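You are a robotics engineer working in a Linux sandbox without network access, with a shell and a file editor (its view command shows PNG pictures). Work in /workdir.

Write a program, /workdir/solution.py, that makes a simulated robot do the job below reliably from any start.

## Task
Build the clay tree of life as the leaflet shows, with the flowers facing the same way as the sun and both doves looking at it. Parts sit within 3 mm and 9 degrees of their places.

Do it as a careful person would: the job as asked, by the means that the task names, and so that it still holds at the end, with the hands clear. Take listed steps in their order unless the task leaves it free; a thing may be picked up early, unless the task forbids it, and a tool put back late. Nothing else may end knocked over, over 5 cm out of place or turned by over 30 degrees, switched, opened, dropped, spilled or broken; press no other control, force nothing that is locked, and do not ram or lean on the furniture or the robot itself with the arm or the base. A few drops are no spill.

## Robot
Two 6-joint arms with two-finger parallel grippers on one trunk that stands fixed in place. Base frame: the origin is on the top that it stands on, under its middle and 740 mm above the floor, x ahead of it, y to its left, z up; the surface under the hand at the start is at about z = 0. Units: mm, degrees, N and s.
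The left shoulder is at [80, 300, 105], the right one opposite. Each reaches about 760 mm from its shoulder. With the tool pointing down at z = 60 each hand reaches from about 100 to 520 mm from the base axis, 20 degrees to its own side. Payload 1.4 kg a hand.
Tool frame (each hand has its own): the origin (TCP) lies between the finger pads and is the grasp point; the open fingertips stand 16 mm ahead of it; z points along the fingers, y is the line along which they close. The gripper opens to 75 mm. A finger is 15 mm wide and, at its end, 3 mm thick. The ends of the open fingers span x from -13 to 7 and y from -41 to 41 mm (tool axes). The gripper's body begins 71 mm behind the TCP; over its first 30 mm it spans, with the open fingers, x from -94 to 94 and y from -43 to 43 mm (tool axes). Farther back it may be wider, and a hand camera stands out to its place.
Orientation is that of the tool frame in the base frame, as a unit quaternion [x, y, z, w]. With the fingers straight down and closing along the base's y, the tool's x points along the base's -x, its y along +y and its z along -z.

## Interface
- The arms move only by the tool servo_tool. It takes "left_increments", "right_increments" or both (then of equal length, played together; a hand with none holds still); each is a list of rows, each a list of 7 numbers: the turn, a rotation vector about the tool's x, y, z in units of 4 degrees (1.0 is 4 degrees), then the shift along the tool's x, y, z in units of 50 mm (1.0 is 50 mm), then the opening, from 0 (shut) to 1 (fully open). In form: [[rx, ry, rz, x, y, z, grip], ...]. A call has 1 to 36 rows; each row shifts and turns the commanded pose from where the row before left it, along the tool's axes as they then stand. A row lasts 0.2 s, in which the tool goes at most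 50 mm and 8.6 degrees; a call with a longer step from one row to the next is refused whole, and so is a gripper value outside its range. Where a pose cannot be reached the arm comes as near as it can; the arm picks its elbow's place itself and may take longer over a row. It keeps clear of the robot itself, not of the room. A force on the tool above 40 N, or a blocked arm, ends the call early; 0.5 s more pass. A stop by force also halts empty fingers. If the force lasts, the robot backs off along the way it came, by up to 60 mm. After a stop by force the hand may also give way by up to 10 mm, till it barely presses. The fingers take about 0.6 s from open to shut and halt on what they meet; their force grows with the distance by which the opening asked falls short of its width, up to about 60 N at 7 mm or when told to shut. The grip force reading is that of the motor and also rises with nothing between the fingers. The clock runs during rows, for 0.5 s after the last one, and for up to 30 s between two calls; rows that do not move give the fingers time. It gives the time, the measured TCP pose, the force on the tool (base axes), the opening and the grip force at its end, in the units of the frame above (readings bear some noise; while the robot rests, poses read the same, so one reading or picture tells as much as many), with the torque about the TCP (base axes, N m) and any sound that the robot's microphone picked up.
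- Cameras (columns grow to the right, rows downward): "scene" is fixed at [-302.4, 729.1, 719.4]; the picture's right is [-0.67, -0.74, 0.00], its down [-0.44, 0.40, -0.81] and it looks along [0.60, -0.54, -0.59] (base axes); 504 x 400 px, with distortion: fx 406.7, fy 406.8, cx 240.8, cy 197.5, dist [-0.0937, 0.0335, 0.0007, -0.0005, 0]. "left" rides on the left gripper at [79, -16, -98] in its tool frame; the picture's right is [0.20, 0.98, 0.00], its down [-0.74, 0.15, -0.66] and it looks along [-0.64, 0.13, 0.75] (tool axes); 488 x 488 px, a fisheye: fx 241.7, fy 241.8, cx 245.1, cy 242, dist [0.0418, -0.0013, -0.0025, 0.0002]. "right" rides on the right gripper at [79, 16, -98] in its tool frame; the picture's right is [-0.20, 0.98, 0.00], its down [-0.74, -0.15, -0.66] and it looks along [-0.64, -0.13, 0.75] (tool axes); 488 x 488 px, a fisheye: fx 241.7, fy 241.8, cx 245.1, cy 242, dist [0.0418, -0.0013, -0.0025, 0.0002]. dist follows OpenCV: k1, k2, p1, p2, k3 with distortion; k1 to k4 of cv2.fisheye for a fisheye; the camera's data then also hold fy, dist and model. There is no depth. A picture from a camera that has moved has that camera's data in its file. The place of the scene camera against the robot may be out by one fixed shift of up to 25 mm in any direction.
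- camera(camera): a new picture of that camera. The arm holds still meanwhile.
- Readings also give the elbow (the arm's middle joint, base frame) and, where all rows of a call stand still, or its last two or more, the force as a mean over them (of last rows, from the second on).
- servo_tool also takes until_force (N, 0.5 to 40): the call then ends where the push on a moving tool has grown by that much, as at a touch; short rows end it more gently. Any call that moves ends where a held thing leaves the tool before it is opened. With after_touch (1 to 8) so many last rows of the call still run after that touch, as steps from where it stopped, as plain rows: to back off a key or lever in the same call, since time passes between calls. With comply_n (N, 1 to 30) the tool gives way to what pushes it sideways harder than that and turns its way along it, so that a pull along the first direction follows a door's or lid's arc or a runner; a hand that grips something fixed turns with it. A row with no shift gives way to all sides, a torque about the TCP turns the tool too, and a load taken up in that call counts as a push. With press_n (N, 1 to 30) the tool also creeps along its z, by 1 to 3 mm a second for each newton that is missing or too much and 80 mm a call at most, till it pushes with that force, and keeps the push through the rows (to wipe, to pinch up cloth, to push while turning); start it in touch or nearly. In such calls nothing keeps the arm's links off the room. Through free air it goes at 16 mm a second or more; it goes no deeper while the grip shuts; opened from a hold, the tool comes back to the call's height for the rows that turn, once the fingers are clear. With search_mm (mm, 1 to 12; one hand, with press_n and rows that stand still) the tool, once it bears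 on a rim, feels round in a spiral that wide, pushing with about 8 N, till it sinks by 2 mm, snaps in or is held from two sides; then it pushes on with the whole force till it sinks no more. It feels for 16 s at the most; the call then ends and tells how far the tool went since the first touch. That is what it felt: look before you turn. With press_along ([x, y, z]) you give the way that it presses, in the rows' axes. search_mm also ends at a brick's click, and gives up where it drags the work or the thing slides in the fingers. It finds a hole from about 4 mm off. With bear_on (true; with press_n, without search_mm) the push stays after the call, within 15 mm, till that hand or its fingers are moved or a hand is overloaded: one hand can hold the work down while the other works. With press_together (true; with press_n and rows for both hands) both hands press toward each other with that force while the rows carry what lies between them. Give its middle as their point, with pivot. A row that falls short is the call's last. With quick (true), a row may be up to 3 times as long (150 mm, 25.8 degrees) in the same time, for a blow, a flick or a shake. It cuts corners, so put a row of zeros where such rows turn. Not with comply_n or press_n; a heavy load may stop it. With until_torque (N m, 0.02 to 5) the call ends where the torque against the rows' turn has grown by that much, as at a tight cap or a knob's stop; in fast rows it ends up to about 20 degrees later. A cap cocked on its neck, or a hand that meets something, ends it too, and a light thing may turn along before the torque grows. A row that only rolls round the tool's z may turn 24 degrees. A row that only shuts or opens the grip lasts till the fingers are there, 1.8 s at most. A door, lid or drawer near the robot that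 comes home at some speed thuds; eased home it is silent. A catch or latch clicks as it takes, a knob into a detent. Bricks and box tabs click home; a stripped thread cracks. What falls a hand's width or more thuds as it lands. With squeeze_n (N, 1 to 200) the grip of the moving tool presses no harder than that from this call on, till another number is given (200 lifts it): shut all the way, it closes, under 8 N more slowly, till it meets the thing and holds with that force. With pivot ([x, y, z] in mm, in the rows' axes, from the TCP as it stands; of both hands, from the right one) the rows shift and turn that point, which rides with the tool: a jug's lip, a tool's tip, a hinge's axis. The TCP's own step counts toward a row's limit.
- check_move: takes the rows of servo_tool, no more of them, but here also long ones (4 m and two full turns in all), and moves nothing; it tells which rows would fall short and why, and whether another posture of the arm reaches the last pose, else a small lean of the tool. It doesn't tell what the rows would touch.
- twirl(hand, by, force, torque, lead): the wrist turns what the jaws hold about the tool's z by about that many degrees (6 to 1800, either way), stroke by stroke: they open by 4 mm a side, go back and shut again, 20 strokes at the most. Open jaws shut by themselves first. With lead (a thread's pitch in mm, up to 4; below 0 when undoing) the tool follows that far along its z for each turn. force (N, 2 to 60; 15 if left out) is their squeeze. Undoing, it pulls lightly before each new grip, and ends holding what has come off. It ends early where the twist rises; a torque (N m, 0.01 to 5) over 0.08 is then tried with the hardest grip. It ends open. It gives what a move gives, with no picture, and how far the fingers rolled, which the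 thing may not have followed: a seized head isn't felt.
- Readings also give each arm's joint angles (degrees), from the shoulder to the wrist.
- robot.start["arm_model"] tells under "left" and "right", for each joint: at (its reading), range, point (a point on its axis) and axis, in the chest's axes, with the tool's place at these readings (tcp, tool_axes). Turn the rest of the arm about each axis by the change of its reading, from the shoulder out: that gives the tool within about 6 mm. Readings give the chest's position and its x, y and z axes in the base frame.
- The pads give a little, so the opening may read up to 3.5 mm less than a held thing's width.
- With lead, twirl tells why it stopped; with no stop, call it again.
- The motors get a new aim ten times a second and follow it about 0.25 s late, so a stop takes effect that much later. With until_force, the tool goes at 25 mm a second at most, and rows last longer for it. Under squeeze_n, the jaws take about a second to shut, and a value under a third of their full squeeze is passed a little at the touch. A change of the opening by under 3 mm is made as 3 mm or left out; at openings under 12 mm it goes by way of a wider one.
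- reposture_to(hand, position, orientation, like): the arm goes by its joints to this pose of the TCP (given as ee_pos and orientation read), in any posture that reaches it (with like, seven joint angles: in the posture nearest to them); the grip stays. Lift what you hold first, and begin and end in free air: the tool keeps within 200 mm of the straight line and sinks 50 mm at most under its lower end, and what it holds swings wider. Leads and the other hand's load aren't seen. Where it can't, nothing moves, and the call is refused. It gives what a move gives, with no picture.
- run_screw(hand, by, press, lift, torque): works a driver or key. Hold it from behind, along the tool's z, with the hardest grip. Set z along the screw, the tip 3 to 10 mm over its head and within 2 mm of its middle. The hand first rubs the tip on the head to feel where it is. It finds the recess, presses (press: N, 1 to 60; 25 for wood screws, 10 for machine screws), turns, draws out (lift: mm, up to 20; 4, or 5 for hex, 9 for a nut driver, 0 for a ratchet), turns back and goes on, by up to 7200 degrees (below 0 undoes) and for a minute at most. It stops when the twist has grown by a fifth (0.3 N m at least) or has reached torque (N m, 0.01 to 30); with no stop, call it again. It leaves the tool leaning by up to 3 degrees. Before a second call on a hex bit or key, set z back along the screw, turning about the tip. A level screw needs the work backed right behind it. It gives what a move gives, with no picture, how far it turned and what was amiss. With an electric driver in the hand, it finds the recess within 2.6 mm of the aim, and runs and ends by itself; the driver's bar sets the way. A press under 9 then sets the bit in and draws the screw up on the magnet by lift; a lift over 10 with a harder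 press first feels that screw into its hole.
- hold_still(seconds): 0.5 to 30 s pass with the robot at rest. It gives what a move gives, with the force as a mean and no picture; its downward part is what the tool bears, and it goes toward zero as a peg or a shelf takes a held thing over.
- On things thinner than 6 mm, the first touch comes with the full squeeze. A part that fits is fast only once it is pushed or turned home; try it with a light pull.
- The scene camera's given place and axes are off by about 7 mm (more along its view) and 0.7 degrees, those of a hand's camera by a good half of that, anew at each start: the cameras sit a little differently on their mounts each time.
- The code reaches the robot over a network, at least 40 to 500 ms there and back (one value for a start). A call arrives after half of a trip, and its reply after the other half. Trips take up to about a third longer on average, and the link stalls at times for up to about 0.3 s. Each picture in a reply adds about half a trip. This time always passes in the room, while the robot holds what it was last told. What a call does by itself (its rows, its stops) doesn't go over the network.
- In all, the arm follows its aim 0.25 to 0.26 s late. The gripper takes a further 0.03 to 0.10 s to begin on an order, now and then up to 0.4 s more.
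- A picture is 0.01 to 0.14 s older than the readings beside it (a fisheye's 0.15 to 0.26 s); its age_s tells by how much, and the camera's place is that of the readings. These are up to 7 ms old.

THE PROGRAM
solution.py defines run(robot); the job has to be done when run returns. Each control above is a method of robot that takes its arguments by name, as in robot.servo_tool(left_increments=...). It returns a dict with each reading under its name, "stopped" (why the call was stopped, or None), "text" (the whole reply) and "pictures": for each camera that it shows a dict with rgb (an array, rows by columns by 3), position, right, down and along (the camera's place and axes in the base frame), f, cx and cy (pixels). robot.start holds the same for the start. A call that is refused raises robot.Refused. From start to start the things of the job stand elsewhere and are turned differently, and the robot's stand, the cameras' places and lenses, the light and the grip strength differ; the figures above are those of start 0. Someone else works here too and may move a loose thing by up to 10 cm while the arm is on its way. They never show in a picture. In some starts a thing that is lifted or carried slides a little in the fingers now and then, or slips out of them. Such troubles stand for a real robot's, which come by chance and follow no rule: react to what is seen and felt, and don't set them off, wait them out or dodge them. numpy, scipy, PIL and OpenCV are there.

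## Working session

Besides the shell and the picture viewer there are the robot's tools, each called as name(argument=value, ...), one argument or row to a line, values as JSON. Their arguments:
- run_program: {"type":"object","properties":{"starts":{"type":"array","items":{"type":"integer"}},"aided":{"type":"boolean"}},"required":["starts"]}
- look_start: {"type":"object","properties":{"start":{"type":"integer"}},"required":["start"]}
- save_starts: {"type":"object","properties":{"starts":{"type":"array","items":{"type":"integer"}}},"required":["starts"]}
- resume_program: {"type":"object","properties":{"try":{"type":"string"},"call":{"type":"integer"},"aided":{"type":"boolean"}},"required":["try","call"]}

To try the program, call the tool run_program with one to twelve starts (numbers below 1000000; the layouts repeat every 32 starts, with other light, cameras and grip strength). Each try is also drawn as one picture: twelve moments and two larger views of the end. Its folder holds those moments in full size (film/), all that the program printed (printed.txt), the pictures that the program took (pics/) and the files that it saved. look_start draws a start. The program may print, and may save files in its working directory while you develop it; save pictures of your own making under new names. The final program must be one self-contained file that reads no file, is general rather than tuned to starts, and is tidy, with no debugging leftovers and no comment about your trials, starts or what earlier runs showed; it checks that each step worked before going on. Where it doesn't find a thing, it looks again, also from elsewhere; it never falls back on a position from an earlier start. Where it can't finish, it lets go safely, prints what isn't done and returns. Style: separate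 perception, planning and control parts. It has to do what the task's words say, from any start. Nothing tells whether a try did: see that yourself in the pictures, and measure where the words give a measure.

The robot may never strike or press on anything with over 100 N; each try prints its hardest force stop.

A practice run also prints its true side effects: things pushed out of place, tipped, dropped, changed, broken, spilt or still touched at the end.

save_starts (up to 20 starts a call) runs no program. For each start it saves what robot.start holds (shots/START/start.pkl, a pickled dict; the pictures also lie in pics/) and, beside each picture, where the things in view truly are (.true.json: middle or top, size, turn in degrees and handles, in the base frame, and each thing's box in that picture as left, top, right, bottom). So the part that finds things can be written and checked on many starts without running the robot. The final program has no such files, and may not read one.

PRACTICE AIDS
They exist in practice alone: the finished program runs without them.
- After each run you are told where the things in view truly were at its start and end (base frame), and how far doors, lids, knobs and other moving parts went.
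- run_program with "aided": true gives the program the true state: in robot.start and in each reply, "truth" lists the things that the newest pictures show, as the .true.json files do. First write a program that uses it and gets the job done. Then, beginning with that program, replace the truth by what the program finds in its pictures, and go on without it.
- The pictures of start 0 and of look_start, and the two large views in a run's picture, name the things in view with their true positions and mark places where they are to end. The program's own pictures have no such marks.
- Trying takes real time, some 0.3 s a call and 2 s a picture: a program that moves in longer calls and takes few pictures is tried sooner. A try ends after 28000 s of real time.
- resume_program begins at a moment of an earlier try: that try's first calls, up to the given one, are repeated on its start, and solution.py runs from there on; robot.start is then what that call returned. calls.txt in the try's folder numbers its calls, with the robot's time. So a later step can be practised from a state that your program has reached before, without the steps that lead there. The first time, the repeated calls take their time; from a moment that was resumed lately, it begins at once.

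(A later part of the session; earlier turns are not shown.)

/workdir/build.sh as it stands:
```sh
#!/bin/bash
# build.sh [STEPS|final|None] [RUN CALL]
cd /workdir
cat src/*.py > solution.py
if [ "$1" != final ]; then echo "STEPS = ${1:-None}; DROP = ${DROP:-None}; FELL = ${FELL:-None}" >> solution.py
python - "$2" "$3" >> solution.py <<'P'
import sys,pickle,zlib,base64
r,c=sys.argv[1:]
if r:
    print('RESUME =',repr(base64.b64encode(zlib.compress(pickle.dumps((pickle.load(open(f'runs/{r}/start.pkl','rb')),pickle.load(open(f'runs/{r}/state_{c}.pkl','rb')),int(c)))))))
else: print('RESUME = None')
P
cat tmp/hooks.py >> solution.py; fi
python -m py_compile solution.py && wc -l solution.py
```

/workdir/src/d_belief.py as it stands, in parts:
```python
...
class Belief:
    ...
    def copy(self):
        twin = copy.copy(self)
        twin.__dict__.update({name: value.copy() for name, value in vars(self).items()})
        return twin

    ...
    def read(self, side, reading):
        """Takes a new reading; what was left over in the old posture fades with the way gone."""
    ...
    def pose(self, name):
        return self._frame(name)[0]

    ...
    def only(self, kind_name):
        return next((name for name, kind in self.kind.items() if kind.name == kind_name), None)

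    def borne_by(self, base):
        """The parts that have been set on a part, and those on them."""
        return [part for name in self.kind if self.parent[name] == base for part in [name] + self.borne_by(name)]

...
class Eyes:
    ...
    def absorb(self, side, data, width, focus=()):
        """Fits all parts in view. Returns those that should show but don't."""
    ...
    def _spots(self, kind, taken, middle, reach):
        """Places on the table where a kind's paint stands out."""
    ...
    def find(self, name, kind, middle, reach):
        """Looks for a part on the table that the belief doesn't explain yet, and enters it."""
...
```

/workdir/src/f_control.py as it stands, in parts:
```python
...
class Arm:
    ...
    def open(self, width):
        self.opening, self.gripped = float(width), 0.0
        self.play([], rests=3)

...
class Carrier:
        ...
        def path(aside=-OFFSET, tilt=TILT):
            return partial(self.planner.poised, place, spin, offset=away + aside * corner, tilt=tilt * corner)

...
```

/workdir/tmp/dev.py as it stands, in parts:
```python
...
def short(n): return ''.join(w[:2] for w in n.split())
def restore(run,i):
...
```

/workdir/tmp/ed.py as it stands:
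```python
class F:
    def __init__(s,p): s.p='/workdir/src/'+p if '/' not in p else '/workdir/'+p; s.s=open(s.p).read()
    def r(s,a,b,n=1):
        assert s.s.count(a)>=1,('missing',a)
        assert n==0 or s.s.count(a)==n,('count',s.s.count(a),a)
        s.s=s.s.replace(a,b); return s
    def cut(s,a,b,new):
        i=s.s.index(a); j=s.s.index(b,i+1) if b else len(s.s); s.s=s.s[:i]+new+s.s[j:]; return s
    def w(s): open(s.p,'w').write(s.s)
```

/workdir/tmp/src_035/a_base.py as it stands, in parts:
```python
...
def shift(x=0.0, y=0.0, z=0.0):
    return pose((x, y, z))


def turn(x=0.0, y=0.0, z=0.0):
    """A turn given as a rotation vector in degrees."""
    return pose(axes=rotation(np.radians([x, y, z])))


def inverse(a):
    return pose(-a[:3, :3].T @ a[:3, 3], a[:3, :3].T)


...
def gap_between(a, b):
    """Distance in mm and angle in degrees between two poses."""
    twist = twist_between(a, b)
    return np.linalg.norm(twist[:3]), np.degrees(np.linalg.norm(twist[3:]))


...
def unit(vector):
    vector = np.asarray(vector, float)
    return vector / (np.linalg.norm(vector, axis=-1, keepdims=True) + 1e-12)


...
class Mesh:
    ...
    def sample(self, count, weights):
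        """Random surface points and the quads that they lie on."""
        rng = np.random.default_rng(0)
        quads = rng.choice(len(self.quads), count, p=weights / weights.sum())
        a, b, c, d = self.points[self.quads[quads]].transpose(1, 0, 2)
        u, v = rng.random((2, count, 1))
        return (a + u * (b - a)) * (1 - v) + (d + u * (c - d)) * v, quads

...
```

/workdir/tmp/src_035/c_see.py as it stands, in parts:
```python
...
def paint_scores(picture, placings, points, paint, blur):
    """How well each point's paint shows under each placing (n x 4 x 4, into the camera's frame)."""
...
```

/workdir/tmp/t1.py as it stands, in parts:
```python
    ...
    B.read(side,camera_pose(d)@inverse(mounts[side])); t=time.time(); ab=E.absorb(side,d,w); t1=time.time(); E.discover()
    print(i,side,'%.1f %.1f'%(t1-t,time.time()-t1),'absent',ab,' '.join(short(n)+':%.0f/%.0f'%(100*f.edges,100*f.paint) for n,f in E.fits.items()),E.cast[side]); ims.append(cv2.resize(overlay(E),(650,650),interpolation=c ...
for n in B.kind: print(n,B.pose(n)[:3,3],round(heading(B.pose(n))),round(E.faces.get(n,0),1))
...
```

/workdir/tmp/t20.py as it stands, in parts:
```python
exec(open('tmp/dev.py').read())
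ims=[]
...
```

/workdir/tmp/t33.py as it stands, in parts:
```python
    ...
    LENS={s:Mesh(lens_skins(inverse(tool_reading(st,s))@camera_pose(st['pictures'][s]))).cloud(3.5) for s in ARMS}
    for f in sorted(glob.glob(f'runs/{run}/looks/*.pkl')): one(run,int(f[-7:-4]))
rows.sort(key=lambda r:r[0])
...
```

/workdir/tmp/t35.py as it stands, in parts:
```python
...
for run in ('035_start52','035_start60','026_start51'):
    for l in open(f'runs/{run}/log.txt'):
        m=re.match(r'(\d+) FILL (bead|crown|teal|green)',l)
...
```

resume_program(
  try="035_start60",
  call=700,
)

```text
start 60: the program ran to its end; ended at 2861 s after 384 calls; force stops 0; side effects: none; picture: runs/037_start60/film.png
truly, at the start (base frame, mm): green bough middle [349.0, 376.0, 32.0], turned -89.0 degrees; teal bough middle [211.0, 304.0, 26.0], turned -89.0 degrees; sun crown middle [153.0, 445.0, 48.0], turned -89.0 degrees; orange bead middle [227.0, 489.0, 25.0], turned -89.0 degrees; orange bead middle [228.0, 417.0, 25.0], turned -89.0 degrees; candle middle [406.0, -190.0, 44.0], turned -93.0 degrees; candle middle [398.0, -334.0, 44.0], turned -93.0 degrees; pink flower middle [336.0, -330.0, 34.0], turned -93.0 degrees; pink flower middle [221.0, -179.0, 34.0], turned -93.0 degrees; red clay apple middle [344.0, -186.0, 31.0], turned -93.0 degrees; red clay apple middle [212.0, -323.0, 31.0], turned -93.0 degrees; yellow flower middle [278.0, -254.0, 34.0], turned -93.0 degrees; yellow flower middle [282.0, -183.0, 34.0], turned -93.0 degrees; blue flower middle [216.0, -251.0, 34.0], turned -93.0 degrees; blue flower middle [340.0, -258.0, 34.0], turned -93.0 degrees; white dove middle [402.0, -262.0, 32.0], turned -93.0 degrees
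truly, at the end (base frame, mm): green bough middle [153.0, 107.0, 57.0], turned -85.0 degrees; teal bough middle [190.0, 79.0, 61.0], turned -131.0 degrees; sun crown middle [156.0, 445.0, 48.0], turned -88.0 degrees; orange bead middle [153.0, 107.0, 76.0], turned -18.0 degrees; orange bead middle [215.0, 25.0, 16.0], turned -129.0 degrees; candle middle [164.0, -15.0, 106.0], turned -89.0 degrees; candle middle [143.0, 230.0, 106.0], turned -88.0 degrees; pink flower middle [160.0, 28.0, 79.0], turned -86.0 degrees; pink flower middle [146.0, 187.0, 79.0], turned -85.0 degrees; red clay apple middle [216.0, 112.0, 76.0], turned -85.0 degrees; red clay apple middle [91.0, 102.0, 76.0], turned 5.0 degrees; yellow flower middle [227.0, 185.0, 7.0], turned -107.0 degrees; yellow flower middle [258.0, -94.0, 12.0], turned -47.0 degrees; blue flower middle [252.0, 111.0, 7.0], turned 165.0 degrees; blue flower middle [278.0, 14.0, 7.0], turned -143.0 degrees; white dove middle [402.0, -262.0, 32.0], turned -93.0 degrees
TROUBLE in approach the place for the crown was not found
NOTE put_back
TROUBLE in approach the place for the crown was not found
NOTE put_back
TROUBLE in approach the place for the crown was not found
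NOTE put_back
TROUBLE in approach the place for the crown was not found
NOTE put_back
TROUBLE in approach the place for the crown was not found
NOTE put_back
TROUBLE in approach the place for the crown was not found
NOTE put_back
TROUBLE in approach the place for the crown was not found
NOTE put_back
TROUBLE in fill all tries with the crown failed
Stopped, since all tries with the crown failed. Not done: crown
calls 1084 looks 142 real 1000 cpu 251
```

View /workdir/runs/037_start60/film.png

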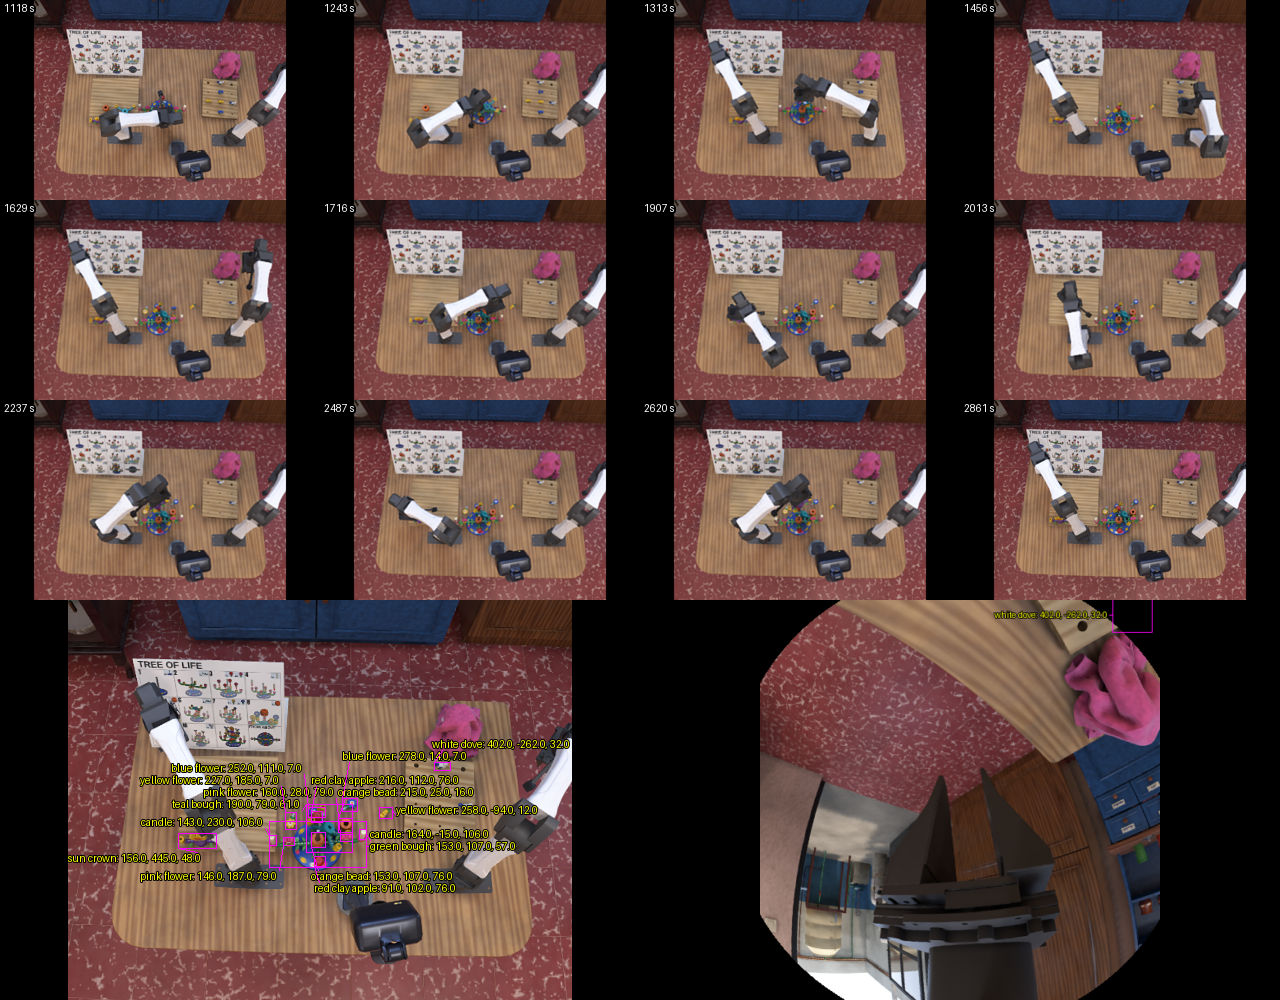

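```bash
cd /workdir && grep -v " lag " runs/037_start60/log.txt | head -70 | cut -c1-220
```

```text
700 look 1 l le:82/96  
700 look 2 r   
700 FILL crown [  0.    0.  150.2] time 0
700 PLAN crown 1 left [ 0.  0. 56.] yaw 90 pitch 25 spin -180 score -1.31
700 pick
704 look 3 l cr1:84/95  
706 look 4 l cr1:88/93  
708 look 5 l cr1:82/95  
710 look 6 l cr1:84/90  
712 look 7 l cr1:84/92 inhand 21.0,0.2,54.4 
712 thread
712 approach
715 look 8 l absent ['foot 1', 'teal bough 1', 'green bough 1', 'bead 1', 'blue flower 2', 'yellow flower 2', 'apple 2', 'apple 1', 'yellow flower 1', 'pink flower 1', 'pink flower 2'] cr1:81/91 tip -0.6,0.6,45.8 lean -0
715 NOTE seek
717 look 9 l absent ['foot 1', 'teal bough 1', 'green bough 1', 'bead 1', 'yellow flower 2', 'apple 2', 'blue flower 2', 'pink flower 2', 'yellow flower 1', 'candle 1', 'pink flower 1']  inhand 21.0,0.3,54.5 
719 look 10 l absent ['foot 1', 'green bough 1', 'teal bough 1', 'bead 1', 'candle 2', 'yellow flower 2', 'pink flower 2', 'apple 2', 'yellow flower 1']  inhand 21.1,0.2,54.6 
721 look 11 l absent ['foot 1', 'teal bough 1', 'bead 1', 'green bough 1', 'blue flower 2', 'yellow flower 2', 'apple 2', 'apple 1', 'yellow flower 1', 'bead 2', 'pink flower 1', 'blue flower 1'] cr1:82/91 tip -2.5,-4.4,
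721 NOTE seek
723 look 12 l absent ['foot 1', 'teal bough 1', 'green bough 1', 'bead 1', 'yellow flower 2', 'blue flower 2', 'apple 2', 'pink flower 2', 'yellow flower 1', 'candle 1', 'pink flower 1']  inhand 21.1,0.3,54.6 
725 look 13 l absent ['foot 1', 'green bough 1', 'teal bough 1', 'bead 1', 'candle 2', 'yellow flower 2', 'pink flower 2', 'apple 2', 'yellow flower 1']  inhand 21.1,0.3,54.6 
727 look 14 l absent ['foot 1', 'teal bough 1', 'bead 1', 'green bough 1', 'blue flower 2', 'yellow flower 2', 'apple 2', 'apple 1', 'yellow flower 1', 'pink flower 1', 'bead 2'] cr1:79/91 tip 0.6,-5.6,48.9 lean -0.7,1.2
727 NOTE seek
729 look 15 l absent ['foot 1', 'teal bough 1', 'green bough 1', 'bead 1', 'yellow flower 2', 'blue flower 2', 'apple 2', 'pink flower 2', 'yellow flower 1', 'candle 1', 'pink flower 1']  inhand 21.1,0.3,54.6 
731 look 16 l absent ['foot 1', 'green bough 1', 'teal bough 1', 'bead 1', 'candle 2', 'yellow flower 2', 'pink flower 2', 'apple 2', 'yellow flower 1']  inhand 21.1,0.3,54.6 
733 NOTE jolt [ 1 -8] 0.70 crown 1 0.0,-0.3,-4.9,0.4,-0.1,0.0
733 look 17 l absent ['foot 1', 'teal bough 1', 'bead 1', 'green bough 1', 'blue flower 2', 'yellow flower 2', 'apple 2', 'apple 1', 'yellow flower 1', 'pink flower 1', 'bead 2'] cr1:79/92 tip 0.1,-4.4,44.0 lean -0.3,1.4
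733 NOTE seek
735 look 18 l absent ['foot 1', 'teal bough 1', 'green bough 1', 'bead 1', 'yellow flower 2', 'apple 2', 'pink flower 2', 'blue flower 2', 'yellow flower 1', 'candle 1', 'pink flower 1']  inhand 23.4,0.3,59.0 
737 look 19 l absent ['foot 1', 'green bough 1', 'teal bough 1', 'bead 1', 'candle 2', 'yellow flower 2', 'pink flower 2', 'apple 2', 'yellow flower 1']  inhand 23.4,0.3,59.1 
737 TROUBLE in approach the place for the crown was not found
737 NOTE put_back
738 approach
741 NOTE jolt [ 1 -7] 0.76 crown 1 -0.1,-1.7,-4.3,-0.9,0.1,-0.0
741 look 20 l cr1:85/92  
741 line_up
743 look 21 l cr1:83/92  
743 lower
752 PLAN crown 1 left [ 0.  0. 56.] yaw 90 pitch 40 spin -180 score -1.67
752 pick
754 look 22 l cr1:85/95  
757 look 23 l cr1:83/95  
760 look 24 l cr1:80/91  
762 look 25 l cr1:81/88  
764 look 26 l cr1:80/88 inhand 34.2,0.2,46.0 
764 thread
764 approach
767 look 27 l absent ['teal bough 1', 'bead 1', 'foot 1', 'blue flower 2', 'apple 2', 'green bough 1', 'yellow flower 2', 'yellow flower 1', 'apple 1', 'bead 2', 'candle 1'] cr1:76/86 tip 0.9,2.1,43.7 lean 0.1,-1.1 yaw 0
767 NOTE seek
769 look 28 l absent ['foot 1', 'teal bough 1', 'green bough 1', 'bead 1', 'yellow flower 2', 'apple 2', 'pink flower 2', 'blue flower 2', 'yellow flower 1', 'pink flower 1']  inhand 34.1,0.2,46.1 
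771 look 29 l absent ['foot 1', 'green bough 1', 'teal bough 1', 'bead 1', 'candle 2', 'yellow flower 2', 'pink flower 2', 'apple 2', 'yellow flower 1']  inhand 34.1,0.2,46.1 
773 look 30 l absent ['bead 1', 'teal bough 1', 'foot 1', 'blue flower 2', 'apple 2', 'yellow flower 1', 'apple 1', 'green bough 1'] cr1:74/89 tip -0.3,-3.3,48.1 lean 0.0,0.5 yaw -0.3 inhand 34.1,0.2,46.2 sd 0.6 
773 NOTE seek
775 look 31 l absent ['foot 1', 'teal bough 1', 'green bough 1', 'bead 1', 'yellow flower 2', 'apple 2', 'blue flower 2', 'pink flower 2', 'yellow flower 1', 'candle 1', 'pink flower 1']  inhand 34.1,0.3,46.2 
777 look 32 l absent ['foot 1', 'green bough 1', 'teal bough 1', 'bead 1', 'candle 2', 'yellow flower 2', 'pink flower 2', 'apple 2', 'yellow flower 1']  inhand 34.1,0.3,46.2 
779 look 33 l absent ['teal bough 1', 'bead 1', 'foot 1', 'blue flower 2', 'apple 2', 'yellow flower 1', 'apple 1', 'yellow flower 2', 'green bough 1'] cr1:73/89 tip -1.2,-0.3,47.7 lean -0.0,0.2 yaw -0.0 inhand 34.1,0.3,
779 NOTE seek
781 look 34 l absent ['foot 1', 'teal bough 1', 'green bough 1', 'bead 1', 'yellow flower 2', 'apple 2', 'blue flower 2', 'pink flower 2', 'yellow flower 1', 'candle 1', 'pink flower 1']  inhand 34.1,0.3,46.2 
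783 look 35 l absent ['foot 1', 'green bough 1', 'teal bough 1', 'bead 1', 'candle 2', 'yellow flower 2', 'pink flower 2', 'apple 2', 'yellow flower 1']  inhand 34.1,0.3,46.2 
785 NOTE jolt [ 1 -6] 0.76 crown 1 -0.0,0.6,-2.8,0.7,0.1,-0.0
785 look 36 l absent ['teal bough 1', 'bead 1', 'foot 1', 'blue flower 2', 'apple 2', 'yellow flower 1', 'apple 1', 'yellow flower 2', 'green bough 1'] cr1:75/89 tip -1.8,-2.0,44.0 lean -0.2,0.8 yaw -0.4 inhand 35.5,0.3,
785 NOTE seek
787 look 37 l absent ['foot 1', 'teal bough 1', 'green bough 1', 'bead 1', 'yellow flower 2', 'apple 2', 'pink flower 2', 'blue flower 2', 'yellow flower 1', 'candle 1', 'pink flower 1']  inhand 35.6,0.3,48.6 
789 look 38 l absent ['foot 1', 'green bough 1', 'teal bough 1', 'bead 1', 'candle 2', 'yellow flower 2', 'pink flower 2', 'apple 2', 'yellow flower 1']  inhand 35.6,0.3,48.6 
789 TROUBLE in approach the place for the crown was not found
789 NOTE put_back
790 approach
793 look 39 l cr1:80/90  
793 line_up
795 look 40 l cr1:81/89  
795 lower
```

```bash
cd /workdir && cat > tmp/t21.py <<'E'
exec(open('tmp/dev.py').read())
import re
rng=np.random.default_rng(1); res=[]
for run in sys.argv[1:]:
    L=open(f'runs/{run}/log.txt').read().split('\n'); looks=[]; want=False
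    for l in L:
        w=l.split()
        if len(w)>1 and w[1]=='FILL': kind=w[2]
        if len(w)>1 and w[1]=='approach': want=True
        if want and len(w)>2 and w[1]=='look': looks.append((int(w[2]),kind)); want=False
    out=[]
    for i,kind in looks:
        B,E,side,data,w,f=restore(run,i); foot=B.only('foot'); true=B.pose(foot).copy()
        a=rng.random()*6.28; d=rng.uniform(30,100)
        B.local[foot]=shift(d*np.cos(a),d*np.sin(a))@true@turn(z=rng.uniform(-20,20)); B._frames={}
        ab=E.absorb(side,data,w,f)
        for n in ab:
            if B.parent[n] is None: E.find(n,B.kind[n],B.pose(n)[:2,3],130)
        g=gap_between(true,B.pose(foot)); out.append(f"{kind[:3]}:{'ok' if max(g)<6 else ('MISS' if foot in ab else 'notabs')+'(%.0f,%.0f)'%g}")
    print(run,*out,flush=True)
E
(python tmp/t21.py 035_start52 035_start54 & python tmp/t21.py 035_start57 035_start63; wait)
```

```text
035_start57 gre:ok app:ok app:ok pin:MISS(83,2) pin:MISS(85,8) can:notabs(39,4) can:MISS(48,10) bea:MISS(64,19) tea:MISS(81,2) yel:MISS(41,19) yel:MISS(38,5) blu:notabs(73,16) blu:MISS(67,2) bea:ok cro:MISS(48,14) dov:MISS(66,10) dov:MISS(87,7)
035_start52 gre:ok app:ok app:ok pin:MISS(83,2) pin:MISS(85,8) can:notabs(39,4) can:MISS(48,10) bea:MISS(64,19) tea:MISS(80,2) yel:MISS(41,19) yel:MISS(38,5) blu:notabs(73,17) blu:MISS(67,2) bea:ok cro:MISS(48,13) dov:notabs(66,10) dov:MISS(87,7)
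035_start63 gre:ok app:ok app:ok pin:MISS(31,6) pin:MISS(88,9) can:MISS(75,12) can:MISS(41,1) bea:MISS(60,4) tea:MISS(77,17) yel:notabs(91,7) yel:MISS(84,12) blu:MISS(34,13) blu:MISS(56,7) bea:MISS(43,4) cro:MISS(48,3) dov:MISS(74,5) dov:MISS(76,3)
035_start54 gre:MISS(43,12) app:MISS(36,14) app:ok pin:ok pin:MISS(88,9) can:MISS(75,12) can:MISS(41,1) bea:MISS(60,4) tea:MISS(77,17) yel:notabs(91,7) yel:MISS(84,12) blu:MISS(34,13) blu:MISS(56,7) bea:MISS(43,4) cro:MISS(48,3) dov:MISS(74,5) dov:MISS(76,3)
```

```bash
cd /workdir && python - <<'E'
import glob,re
for f in sorted(glob.glob('runs/*/log.txt')):
    run=f.split('/')[1]
    if int(run[:3]) in (27,28,29,30,31,32,33,34,36,37): continue
    kind=None; n=0; search=False; out=[]
    for l in open(f):
        w=l.split()
        if len(w)<2: continue
        if w[1]=='FILL': kind=w[2]; n+=1; search=False
        if 'search' in l or 'survey' in l: search=True
        if kind and not search and (w[1]=='found' or 'not where' in l): out.append(f'{n}:{kind}: '+l.strip()[:70])
    if out: print(run,out[:3])
E
```

```text
020_start11 ['8:bead: 315 found bead 1 [328.4 411.5   9.2] 0 0.94 0.99', '8:bead: 315 TROUBLE in pick the bead 1 was not where it had been']
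021_start7 ['14:dove: 704 TROUBLE in pick the dove was not where it had been']
022_start22 ['9:teal: 753 found teal bough 1 [307.5 365.5   9.1] 2 0.81 0.88', '9:teal: 754 TROUBLE in pick the teal bough was not where it had been']
022_start23 ['9:teal: 394 TROUBLE in pick the teal bough was not where it had been']
022_start25 ['8:bead: 319 TROUBLE in pick the bead was not where it had been']
023_start36 ['14:bead: 618 TROUBLE in pick the bead was not where it had been']
026_start44 ['15:crown: 616 found crown 1 [260.5 414.4   9.1] 1 0.83 0.92', '15:crown: 617 TROUBLE in pick the crown was not where it had been']
035_start62 ['1:green: 23 found green bough 1 [349.  357.8   9. ] 0 lean 0 0.74 0.85', '1:green: 24 TROUBLE in pick the green bough was not where it had been']
```

```bash
cd /workdir && cat > tmp/e2.py <<'E'
import sys; sys.path.insert(0,'/workdir/tmp')
from ed import F
F('d_belief.py').r('''    def _turns(self, kind, spot, tilt):
        """The likeliest poses of a part near a spot, by its paints."""
        mesh = kind.standing
        points, quads = mesh.sample(260, mesh.areas ** 0.8 * (mesh.paint != HOLE) * (mesh.normals[:, 2] > -0.5))
''','''    def _rate(self, mesh, poses, count):
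        """How well a mesh's paints show at each of the poses."""
        points, quads = mesh.sample(count, mesh.areas ** 0.8 * (mesh.paint != HOLE) * (mesh.normals[:, 2] > -0.5))
        placings = inverse(self.picture.pose) @ poses
        eyes = -np.einsum('nij,ni->nj', placings[:, :3, :3], placings[:, :3, 3])
        weights = np.maximum(unit(eyes) @ mesh.normals[quads].T, 0)
        scores = paint_scores(self.picture, placings, points, mesh.paint[quads], 2.0)
        return np.sum((scores - 0.3) * weights, 1) / weights.sum(1).mean()

    def _shifts(self, name, load, reach):
        """The likeliest poses of a part that has been moved with others on it."""
        steps, last = np.arange(-reach, reach + 1, 7), self.belief.pose(name)
        shifts = np.array([shift(x, y) for x, y in product(steps, steps) if np.hypot(x, y) < reach])
        poses = np.concatenate([shifts @ last @ turn(z=yaw) for yaw in range(-32, 33, 8)])
        scores = sum(self._rate(mesh, poses @ on, 30) * np.sqrt(mesh.areas.sum())
                     for mesh, on in load + [(self.belief.mesh(name), np.eye(4))])
        return poses[np.argsort(-scores)[:4]]

    def _turns(self, kind, spot, tilt):
        """The likeliest poses of a part near a spot, by its paints."""
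''').r('''        placings = inverse(self.picture.pose) @ poses
        eyes = -np.einsum('nij,ni->nj', placings[:, :3, :3], placings[:, :3, 3])
        weights = np.maximum(unit(eyes) @ mesh.normals[quads].T, 0)
        scores = paint_scores(self.picture, placings, points, mesh.paint[quads], 2.0)
        scores = np.sum((scores - 0.3) * weights, 1) / weights.sum(1).mean()
        by_yaw = scores.reshape(len(yaws), -1)
''','''        by_yaw = self._rate(kind.standing, poses, 260).reshape(len(yaws), -1)
''').r('''        for spot in self._spots(kind, taken, middle, reach):
            for guess in (guess for tilt in tilts for guess in self._turns(kind, spot, tilt)):
''','''        by_spot = ([guess for tilt in tilts for guess in self._turns(kind, spot, tilt)]
                   for spot in self._spots(kind, taken, middle, reach))
        for guesses in [self._shifts(name, load, reach)] if load else by_spot:
            for guess in guesses:
''').w()
E
python tmp/e2.py; time (python tmp/t21.py 035_start52 035_start54 & python tmp/t21.py 035_start57 035_start63; wait)
```

```text
035_start52 gre:ok app:ok app:ok pin:ok pin:ok can:notabs(39,4) can:ok bea:ok tea:ok yel:MISS(41,19) yel:ok blu:notabs(73,17) blu:ok bea:MISS(75,14) cro:ok dov:notabs(66,10) dov:ok
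035_start57 gre:ok app:ok app:ok pin:ok pin:ok can:notabs(39,4) can:ok bea:ok tea:ok yel:MISS(41,19) yel:ok blu:notabs(73,16) blu:ok bea:MISS(75,14) cro:ok dov:ok dov:ok
035_start54 gre:MISS(43,12) app:ok app:ok pin:ok pin:ok can:MISS(75,12) can:ok bea:ok tea:ok yel:notabs(91,7) yel:ok blu:ok blu:ok bea:ok cro:ok dov:MISS(74,5) dov:MISS(76,3)
035_start63 gre:ok app:ok app:ok pin:ok pin:ok can:MISS(75,12) can:ok bea:ok tea:ok yel:notabs(91,7) yel:ok blu:ok blu:ok bea:MISS(43,4) cro:ok dov:MISS(74,5) dov:MISS(76,3)
real	2m12.717s
user	3m4.742s
sys	0m7.753s
```

```bash
cd /workdir && cat > tmp/t22.py <<'E'
exec(open('tmp/dev.py').read())
for run in sys.argv[1:]:
    rng=np.random.default_rng(int(run[-2:]))
    n=len(glob.glob(f'runs/{run}/looks/*.pkl')); out=[]
    for i in (n-2,n-1,n):
      for rep in range(2):
        B,E,side,data,w,f=restore(run,i); foot=B.only('foot'); true=B.pose(foot).copy()
        a=rng.random()*6.28; d=rng.uniform(20,100)
        B.local[foot]=shift(d*np.cos(a),d*np.sin(a))@true@turn(z=rng.uniform(-25,25)); B._frames={}
        ab=E.absorb(side,data,w,f); fits=list(E.fits); t=time.time()
        if foot not in E.fits: E.find(foot,B.kind[foot],B.pose(foot)[:2,3],130)
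        g=gap_between(true,B.pose(foot)); out.append(f"{'ok' if max(g)<6 else 'MISS(%.0f,%.0f)'%g}{[short(x) for x in fits if x in B.borne_by(foot)+[foot]] or ''}")
    print(run,*out,'%.1f'%(time.time()-t),flush=True)
E
(python tmp/t22.py 035_start5{2,3,4,5,6,7} & python tmp/t22.py 035_start{58,59,60,61,62,63}; wait)
```

```text
035_start58 ok ok ok['do2'] ok ok ok 3.2
035_start52 ok ok['ca1'] ok['ca1', 'do2'] ok ok['yefl1'] ok 3.0
035_start59 MISS(86,19) ok ok ok ok ok 3.3
035_start53 ok['ca1'] ok ok ok ok MISS(92,10) 2.7
035_start60 ok MISS(89,3) ok ok ok ok 3.1
035_start54 ok ok ok ok ok ok 3.3
035_start61 ok MISS(55,25) ok ok ok ok['yefl2', 'pifl1'] 2.6
035_start55 MISS(90,14) ok MISS(96,22) ok['ca2'] ok ok 3.9
035_start62 MISS(80,14) ok ok ok ok ok 3.6
035_start56 ok ok ok ok['do1', 'yefl2', 'blfl1', 'pifl1', 'ap2', 'be2', 'be1', 'blfl2', 'do2'] ok ok 4.4
035_start63 ok ok ok ok ok ok 2.8
035_start57 MISS(57,17) ok ok ok ok ok 2.0
```

```bash
cd /workdir && cat > tmp/t23.py <<'E'
exec(open('tmp/dev.py').read())
n=0
for f in sorted(glob.glob(f'runs/{sys.argv[1]}_start*/log.txt')):
    run=f.split('/')[1]
    for l in open(f):
        if ' look ' in l and "'foot 1'" in l:
            i=int(l.split()[2]); B,E,side,data,w,fo=restore(run,i); foot=B.only('foot')
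            ab=E.absorb(side,data,w,fo); true=B.pose(foot).copy()
            r=foot in ab and E.find(foot,B.kind[foot],B.pose(foot)[:2,3],130)
            print(run,i,foot in ab,r,'%.1f %.1f'%gap_between(true,B.pose(foot)),len(B.borne_by(foot)),[short(x) for x in E.fits],flush=True)
E
(python tmp/t23.py 026 & python tmp/t23.py 035; wait)
```

```text
035_start52 55 True False 0.0 0.0 4 ['pifl1', 'ca2', 'do1', 'blfl2', 'do2', 'yefl2', 'yefl1']
026_start40 166 True False 0.0 0.0 15 ['do2', 'cr1', 'ap2', 'yefl1', 'tebo1', 'grbo1', 'ca1', 'ap1']
035_start52 166 True False 0.0 0.0 15 ['do2', 'cr1', 'ap2', 'yefl1', 'tebo1', 'be2', 'ca1']
026_start41 51 True False 0.0 0.0 4 ['ri', 'ca1', 'do1', 'pifl1', 'blfl2', 'yefl2', 'do2', 'blfl1', 'grbo1', 'yefl1']
026_start41 53 True False 0.0 0.0 4 ['ri', 'do1', 'ca1', 'pifl1', 'blfl2', 'yefl2', 'blfl1', 'do2', 'grbo1']
035_start52 167 True False 0.0 0.0 15 ['do2', 'cr1', 'ap2', 'be2', 'tebo1', 'ca1']
035_start53 53 True False 0.0 0.0 4 ['ca1', 'do1', 'pifl1', 'blfl2', 'yefl2', 'do2', 'yefl1', 'grbo1', 'blfl1']
026_start41 183 True False 0.0 0.0 16 ['cr1', 'ap1', 'tebo1', 'do2', 'be2', 'ca1']
026_start42 57 True False 0.0 0.0 4 ['pifl1', 'do1', 'ca1', 'blfl2', 'yefl2', 'do2', 'yefl1']
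035_start53 163 True False 0.0 0.0 15 ['do2', 'cr1', 'blfl1', 'tebo1', 'ap2', 'ap1', 'yefl2', 'blfl2', 'grbo1']
026_start43 51 True False 0.0 0.0 4 ['ri', 'ca1', 'do1', 'pifl1', 'blfl2', 'yefl1', 'blfl1', 'do2', 'yefl2']
026_start43 52 True False 0.0 0.0 4 ['ri', 'ca1', 'do1', 'pifl1', 'blfl2', 'yefl1', 'blfl1', 'do2']
035_start53 164 True False 0.0 0.0 15 ['do2', 'cr1', 'tebo1', 'ap1', 'blfl1', 'ap2', 'yefl2', 'blfl2']
026_start43 53 True False 0.0 0.0 4 ['ca1', 'do1', 'pifl1', 'blfl2', 'yefl1', 'do2', 'yefl2', 'blfl1']
035_start53 166 True False 0.0 0.0 16 ['ri', 'cr1', 'ap1', 'yefl2', 'tebo1', 'blfl2', 'blfl1', 'do2', 'ap2']
026_start43 65 True False 0.0 0.0 5 ['ca1', 'grbo1', 'pifl2', 'tebo1', 'cr1', 'be1']
035_start54 66 True False 0.0 0.0 5 ['ca1', 'grbo1', 'pifl2', 'tebo1', 'cr1', 'be1']
026_start43 164 True False 0.0 0.0 15 ['do2', 'cr1', 'ap1', 'be2', 'tebo1', 'ca1', 'blfl2', 'blfl1']
035_start54 67 True False 0.0 0.0 5 ['ca1', 'grbo1', 'pifl2', 'tebo1', 'cr1', 'be1']
026_start43 165 True False 0.0 0.0 15 ['do2', 'cr1', 'ap1', 'tebo1', 'yefl1', 'blfl2', 'ca1', 'ap2', 'blfl1']
035_start54 168 True False 0.0 0.0 16 ['ri', 'cr1', 'ap1', 'yefl2', 'tebo1', 'be2', 'do2', 'ca1']
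026_start43 167 True False 0.0 0.0 15 ['cr1', 'tebo1', 'blfl2', 'yefl1', 'ap1', 'ap2', 'blfl1']
035_start56 66 True False 0.0 0.0 5 ['ca2', 'grbo1', 'pifl2', 'tebo1', 'cr1', 'be1']
026_start43 168 True False 0.0 0.0 16 ['ri', 'cr1', 'ap1', 'tebo1', 'be2', 'do2', 'blfl1', 'blfl2']
035_start56 166 True False 0.0 0.0 16 ['ri', 'cr1', 'ap2', 'be2', 'yefl1', 'tebo1', 'do2', 'blfl2', 'ca2']
026_start44 56 True False 0.0 0.0 4 ['pifl1', 'ca1', 'do1', 'blfl2', 'do2', 'yefl2', 'yefl1']
035_start57 23 True False 0.0 0.0 1 ['ri', 'yefl2', 'yefl1', 'blfl1', 'ap1', 'pifl1', 'do1', 'ca2', 'ca1', 'do2']
035_start57 51 True False 0.0 0.0 4 ['ri', 'ca1', 'do2', 'pifl1', 'blfl2', 'yefl1', 'do1', 'blfl1', 'yefl2']
026_start44 67 True False 0.0 0.0 5 ['ca2', 'grbo1', 'pifl2', 'tebo1', 'cr1', 'be1']
035_start57 52 True False 0.0 0.0 4 ['ri', 'ca1', 'do2', 'pifl1', 'blfl2', 'yefl1', 'blfl1', 'do1']
035_start57 53 True False 0.0 0.0 4 ['ca1', 'do2', 'pifl1', 'blfl2', 'yefl1', 'do1', 'blfl1', 'yefl2', 'grbo1']
026_start44 68 True False 0.0 0.0 5 ['ca2', 'grbo1', 'pifl2', 'tebo1', 'cr1', 'be1']
035_start57 54 True False 0.0 0.0 4 ['pifl1', 'ca1', 'do2', 'blfl2', 'yefl1', 'do1', 'grbo1', 'yefl2']
026_start44 173 True False 0.0 0.0 16 ['ri', 'cr1', 'ap2', 'tebo1', 'do2', 'be1', 'blfl1']
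035_start57 166 True False 0.0 0.0 15 ['cr1', 'tebo1', 'ap1', 'blfl1', 'ap2', 'blfl2']
026_start45 154 True False 0.0 0.0 14 ['le', 'cr1', 'grbo1']
035_start58 166 True False 0.0 0.0 15 ['do2', 'cr1', 'ap1', 'be2', 'yefl2', 'tebo1', 'ap2', 'ca2']
026_start45 172 True False 0.0 0.0 16 ['ri', 'cr1', 'ap1', 'yefl2', 'tebo1', 'do1', 'ca1']
026_start46 54 True False 0.0 0.0 4 ['do2', 'ca1', 'pifl1', 'blfl2', 'yefl2', 'do1', 'grbo1', 'yefl1', 'blfl1']
035_start58 167 True False 0.0 0.0 15 ['cr1', 'tebo1', 'ap1', 'blfl1', 'ap2', 'blfl2']
026_start46 66 True False 0.0 0.0 5 ['ca1', 'grbo1', 'pifl2', 'tebo1', 'cr1', 'be1']
035_start58 168 True False 0.0 0.0 16 ['ri', 'cr1', 'ap1', 'tebo1', 'be2', 'do2', 'blfl2']
026_start46 165 True False 0.0 0.0 16 ['ri', 'cr1', 'ap1', 'yefl2', 'tebo1', 'be2', 'do1', 'ca1', 'blfl2']
035_start59 68 True False 0.0 0.0 5 ['ca1', 'grbo1', 'pifl2', 'tebo1', 'cr1', 'be1']
026_start47 169 True False 0.0 0.0 16 ['ri', 'cr1', 'ap1', 'yefl2', 'tebo1', 'do2', 'be2', 'blfl2']
035_start59 81 True False 0.0 0.0 7 ['le', 'cr1', 'be2', 'be1', 'tebo1']
035_start59 82 True False 0.0 0.0 7 ['le', 'cr1', 'be2', 'be1', 'tebo1']
026_start48 52 True False 0.0 0.0 4 ['ri', 'ca2', 'do1', 'pifl1', 'blfl2', 'yefl2', 'blfl1', 'do2']
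026_start48 53 True False 0.0 0.0 4 ['ca2', 'do1', 'pifl1', 'blfl2', 'yefl2', 'do2', 'yefl1', 'grbo1', 'blfl1']
035_start59 83 True False 0.0 0.0 7 ['le', 'cr1', 'be2', 'be1', 'tebo1']
026_start48 164 True False 0.0 0.0 16 ['ri', 'cr1', 'ap1', 'yefl2', 'tebo1', 'blfl1', 'blfl2', 'do2']
035_start59 84 True False 0.0 0.0 7 ['le', 'cr1', 'be2', 'be1', 'tebo1']
026_start49 50 True False 0.0 0.0 4 ['ri', 'ca1', 'do1', 'pifl1', 'blfl2', 'yefl1', 'do2', 'blfl1', 'yefl2']
035_start59 85 True False 0.0 0.0 7 ['le', 'be1', 'cr1', 'be2', 'tebo1']
026_start49 53 True False 0.0 0.0 4 ['ca1', 'do1', 'pifl1', 'blfl2', 'yefl1', 'do2', 'yefl2', 'blfl1', 'grbo1']
035_start59 171 True False 0.0 0.0 16 ['ri', 'cr1', 'ap1', 'tebo1', 'do1', 'blfl2']
026_start49 66 True False 0.0 0.0 5 ['ca1', 'grbo1', 'pifl2', 'tebo1', 'cr1', 'be1']
035_start60 78 True False 0.0 0.0 5 ['ca2', 'grbo1', 'tebo1', 'pifl2', 'cr1', 'be1', 'ap1']
026_start49 170 True False 0.0 0.0 15 ['cr1', 'tebo1', 'yefl1', 'ap1', 'blfl1', 'ap2', 'blfl2']
026_start49 171 True False 0.0 0.0 16 ['ri', 'cr1', 'ap1', 'tebo1', 'do2', 'be2', 'blfl2']
035_start60 176 True False 0.0 0.0 15 ['do1', 'cr1', 'ap1', 'yefl2', 'tebo1', 'ca2', 'blfl2']
035_start60 179 True False 0.0 0.0 16 ['ri', 'cr1', 'ap1', 'yefl2', 'be1', 'do1', 'tebo1', 'grbo1', 'blfl2', 'blfl1']
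026_start50 173 True False 0.0 0.0 15 ['cr1', 'tebo1', 'ap1', 'blfl1', 'ap2']
035_start61 65 True False 0.0 0.0 5 ['ca1', 'grbo1', 'tebo1', 'pifl2', 'cr1', 'be1']
035_start61 78 True False 0.0 0.0 7 ['le', 'cr1', 'be2', 'be1', 'grbo1', 'tebo1', 'ca1']
035_start61 81 True False 0.0 0.0 7 ['le', 'be1', 'cr1', 'be2', 'grbo1', 'tebo1', 'ca1']
035_start61 172 True False 0.0 0.0 15 ['cr1', 'tebo1', 'blfl1', 'yefl1', 'ap2']
035_start61 173 True False 0.0 0.0 16 ['ri', 'cr1', 'ap1', 'be2', 'tebo1', 'do2', 'blfl2', 'ca1']
035_start62 91 True False 0.0 0.0 5 ['ca1', 'grbo1', 'pifl2', 'tebo1', 'cr1', 'be1']
035_start62 96 True False 0.0 0.0 5 ['ca1', 'grbo1', 'pifl2', 'tebo1', 'cr1', 'be1']
035_start62 97 True False 0.0 0.0 5 ['ca1', 'grbo1', 'pifl2', 'tebo1', 'cr1', 'be1']
035_start62 198 True False 0.0 0.0 16 ['ri', 'cr1', 'ap1', 'yefl1', 'tebo1', 'do1', 'be2', 'ca1']
035_start63 51 True False 0.0 0.0 4 ['ri', 'ca1', 'do2', 'pifl1', 'blfl2', 'yefl2', 'do1', 'blfl1', 'yefl1', 'grbo1']
035_start63 52 True False 0.0 0.0 4 ['ri', 'ca1', 'do2', 'pifl1', 'blfl2', 'yefl2', 'blfl1', 'yefl1', 'do1', 'grbo1']
035_start63 65 True False 0.0 0.0 5 ['ca1', 'grbo1', 'pifl2', 'tebo1', 'cr1', 'be1']
035_start63 165 True False 0.0 0.0 16 ['ri', 'cr1', 'ap2', 'be2', 'yefl1', 'tebo1', 'do1', 'ca1']
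```

```bash
cd /workdir && ./build.sh final && python - <<'E'
import ast,re,collections
src=open('solution.py').read(); t=ast.parse(src)
words=collections.Counter(re.findall(r'[A-Za-z_][A-Za-z_0-9]*',src))
defs=set()
for n in ast.walk(t):
    if isinstance(n,(ast.FunctionDef,ast.ClassDef)): defs.add(n.name)
    if isinstance(n,ast.Name) and isinstance(n.ctx,ast.Store): defs.add(n.id)
    if isinstance(n,ast.Attribute) and isinstance(n.ctx,ast.Store): defs.add(n.attr)
    if isinstance(n,ast.alias): defs.add(n.asname or n.name)
loads=set(n.id for n in ast.walk(t) if isinstance(n,ast.Name) and isinstance(n.ctx,ast.Load))|set(n.attr for n in ast.walk(t) if isinstance(n,ast.Attribute) and isinstance(n.ctx,ast.Load))
print('never loaded',sorted(defs-loads))
for f in ast.walk(t):
    if isinstance(f,ast.FunctionDef):
        ld=set(n.id for n in ast.walk(f) if isinstance(n,ast.Name) and isinstance(n.ctx,ast.Load))
        st=set(n.id for n in ast.walk(f) if isinstance(n,ast.Name) and isinstance(n.ctx,ast.Store))|set(a.arg for a in f.args.args)
        u=st-ld-{'_','self'}
        if u: print(f.name,u)
for i,l in enumerate(src.split('\n'),1):
    if len(l)>120: print(i,len(l),l)
E
```

```text
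2249 solution.py
never loaded ['_', '__init__', 'blend', 'run']
284 121     return [collar(), lathe([(0, 7.6), (9.25, 7.6), (12, 10.3), (14.5, 18.1), (13.55, 26), (8.9, 31.3), (0, 30.3)], RED)]
387 130         Kind('candle', candle_skins(17, 0.1), Key(CREAM, 70, 6, 0.77), 5.0, 0, [Grip((0, 0, 56), 14, 'line', around, slanted, 5)],
1084 122             fit, jolt = self._fit_held(trial, name, sighting) if name == held else self._fit(trial, name, sighting, focus)
1094 121                 self.votes[name] += int(name in seen and fit.edges > trial.kind[name].key.edges - 0.1) - (name in absent)
1124 124         fit = sighting.refine(expected, cov + jolt, start, (5, 3, 2) if sighting.doubt(start, cov + jolt) > 0.8 else (3, 2))
1221 121                 if fit and fit.edges > kind.key.edges and fit.paint > 0.65 and (not best or merit(fit) > merit(best[0])):
1275 124         return SUPPLY[kind.name] - sum(own is kind and belief.parent[name] is not None for name, own in belief.kind.items())
1313 125             ranked = sorted(self.belief.laid_out(kind), key=lambda name: (not self.belief.borne_by(name), -self.votes[name]))
1320 124         flat = [belief.pose(name) for name in belief.laid_out() if belief.kind[name].stem and belief.kind[name].period > 90]
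1323 124             belief.put(name, None, None, pose(belief.pose(name)[:3, 3]) @ turn(z=yaw), spread((1, 1, 0.4), (0.4, 0.4, 0.1)))
1560 126                         cost = abs(pitch - grip.best) / 60 + abs(spin) / {0: 1500, 90: 900}.get(kind.period, 150) + way / 2000
1627 126         arches = (way.through([first, *arch, last], margin) for margin in (14, 8) for arch in self._arches(side, goal, slack))
1634 125         sweep = {'left': ((0, 280), (45, 250), (15, 220), (-35, 240)), 'right': ((0, 280), (0, 210), (-25, 220), (-35, 310))}
1655 121         for yaw, pitch, distance, ahead in product(range(-150, 180, 30), range(0, 60, 15), (200, 260, 320), (0.45, 0.8)):
1958 128             self.belief.loosen(holder, self.ROCKING if self.belief.parent[holder] else spread((0.5, 0.5, 0.1), (0.1, 0.1, 0.5)))
1996 121             self.belief.touch(self.name, self.belief.only(place.holder), place.local[2, 3] + self.kind.tip + place.depth)
```

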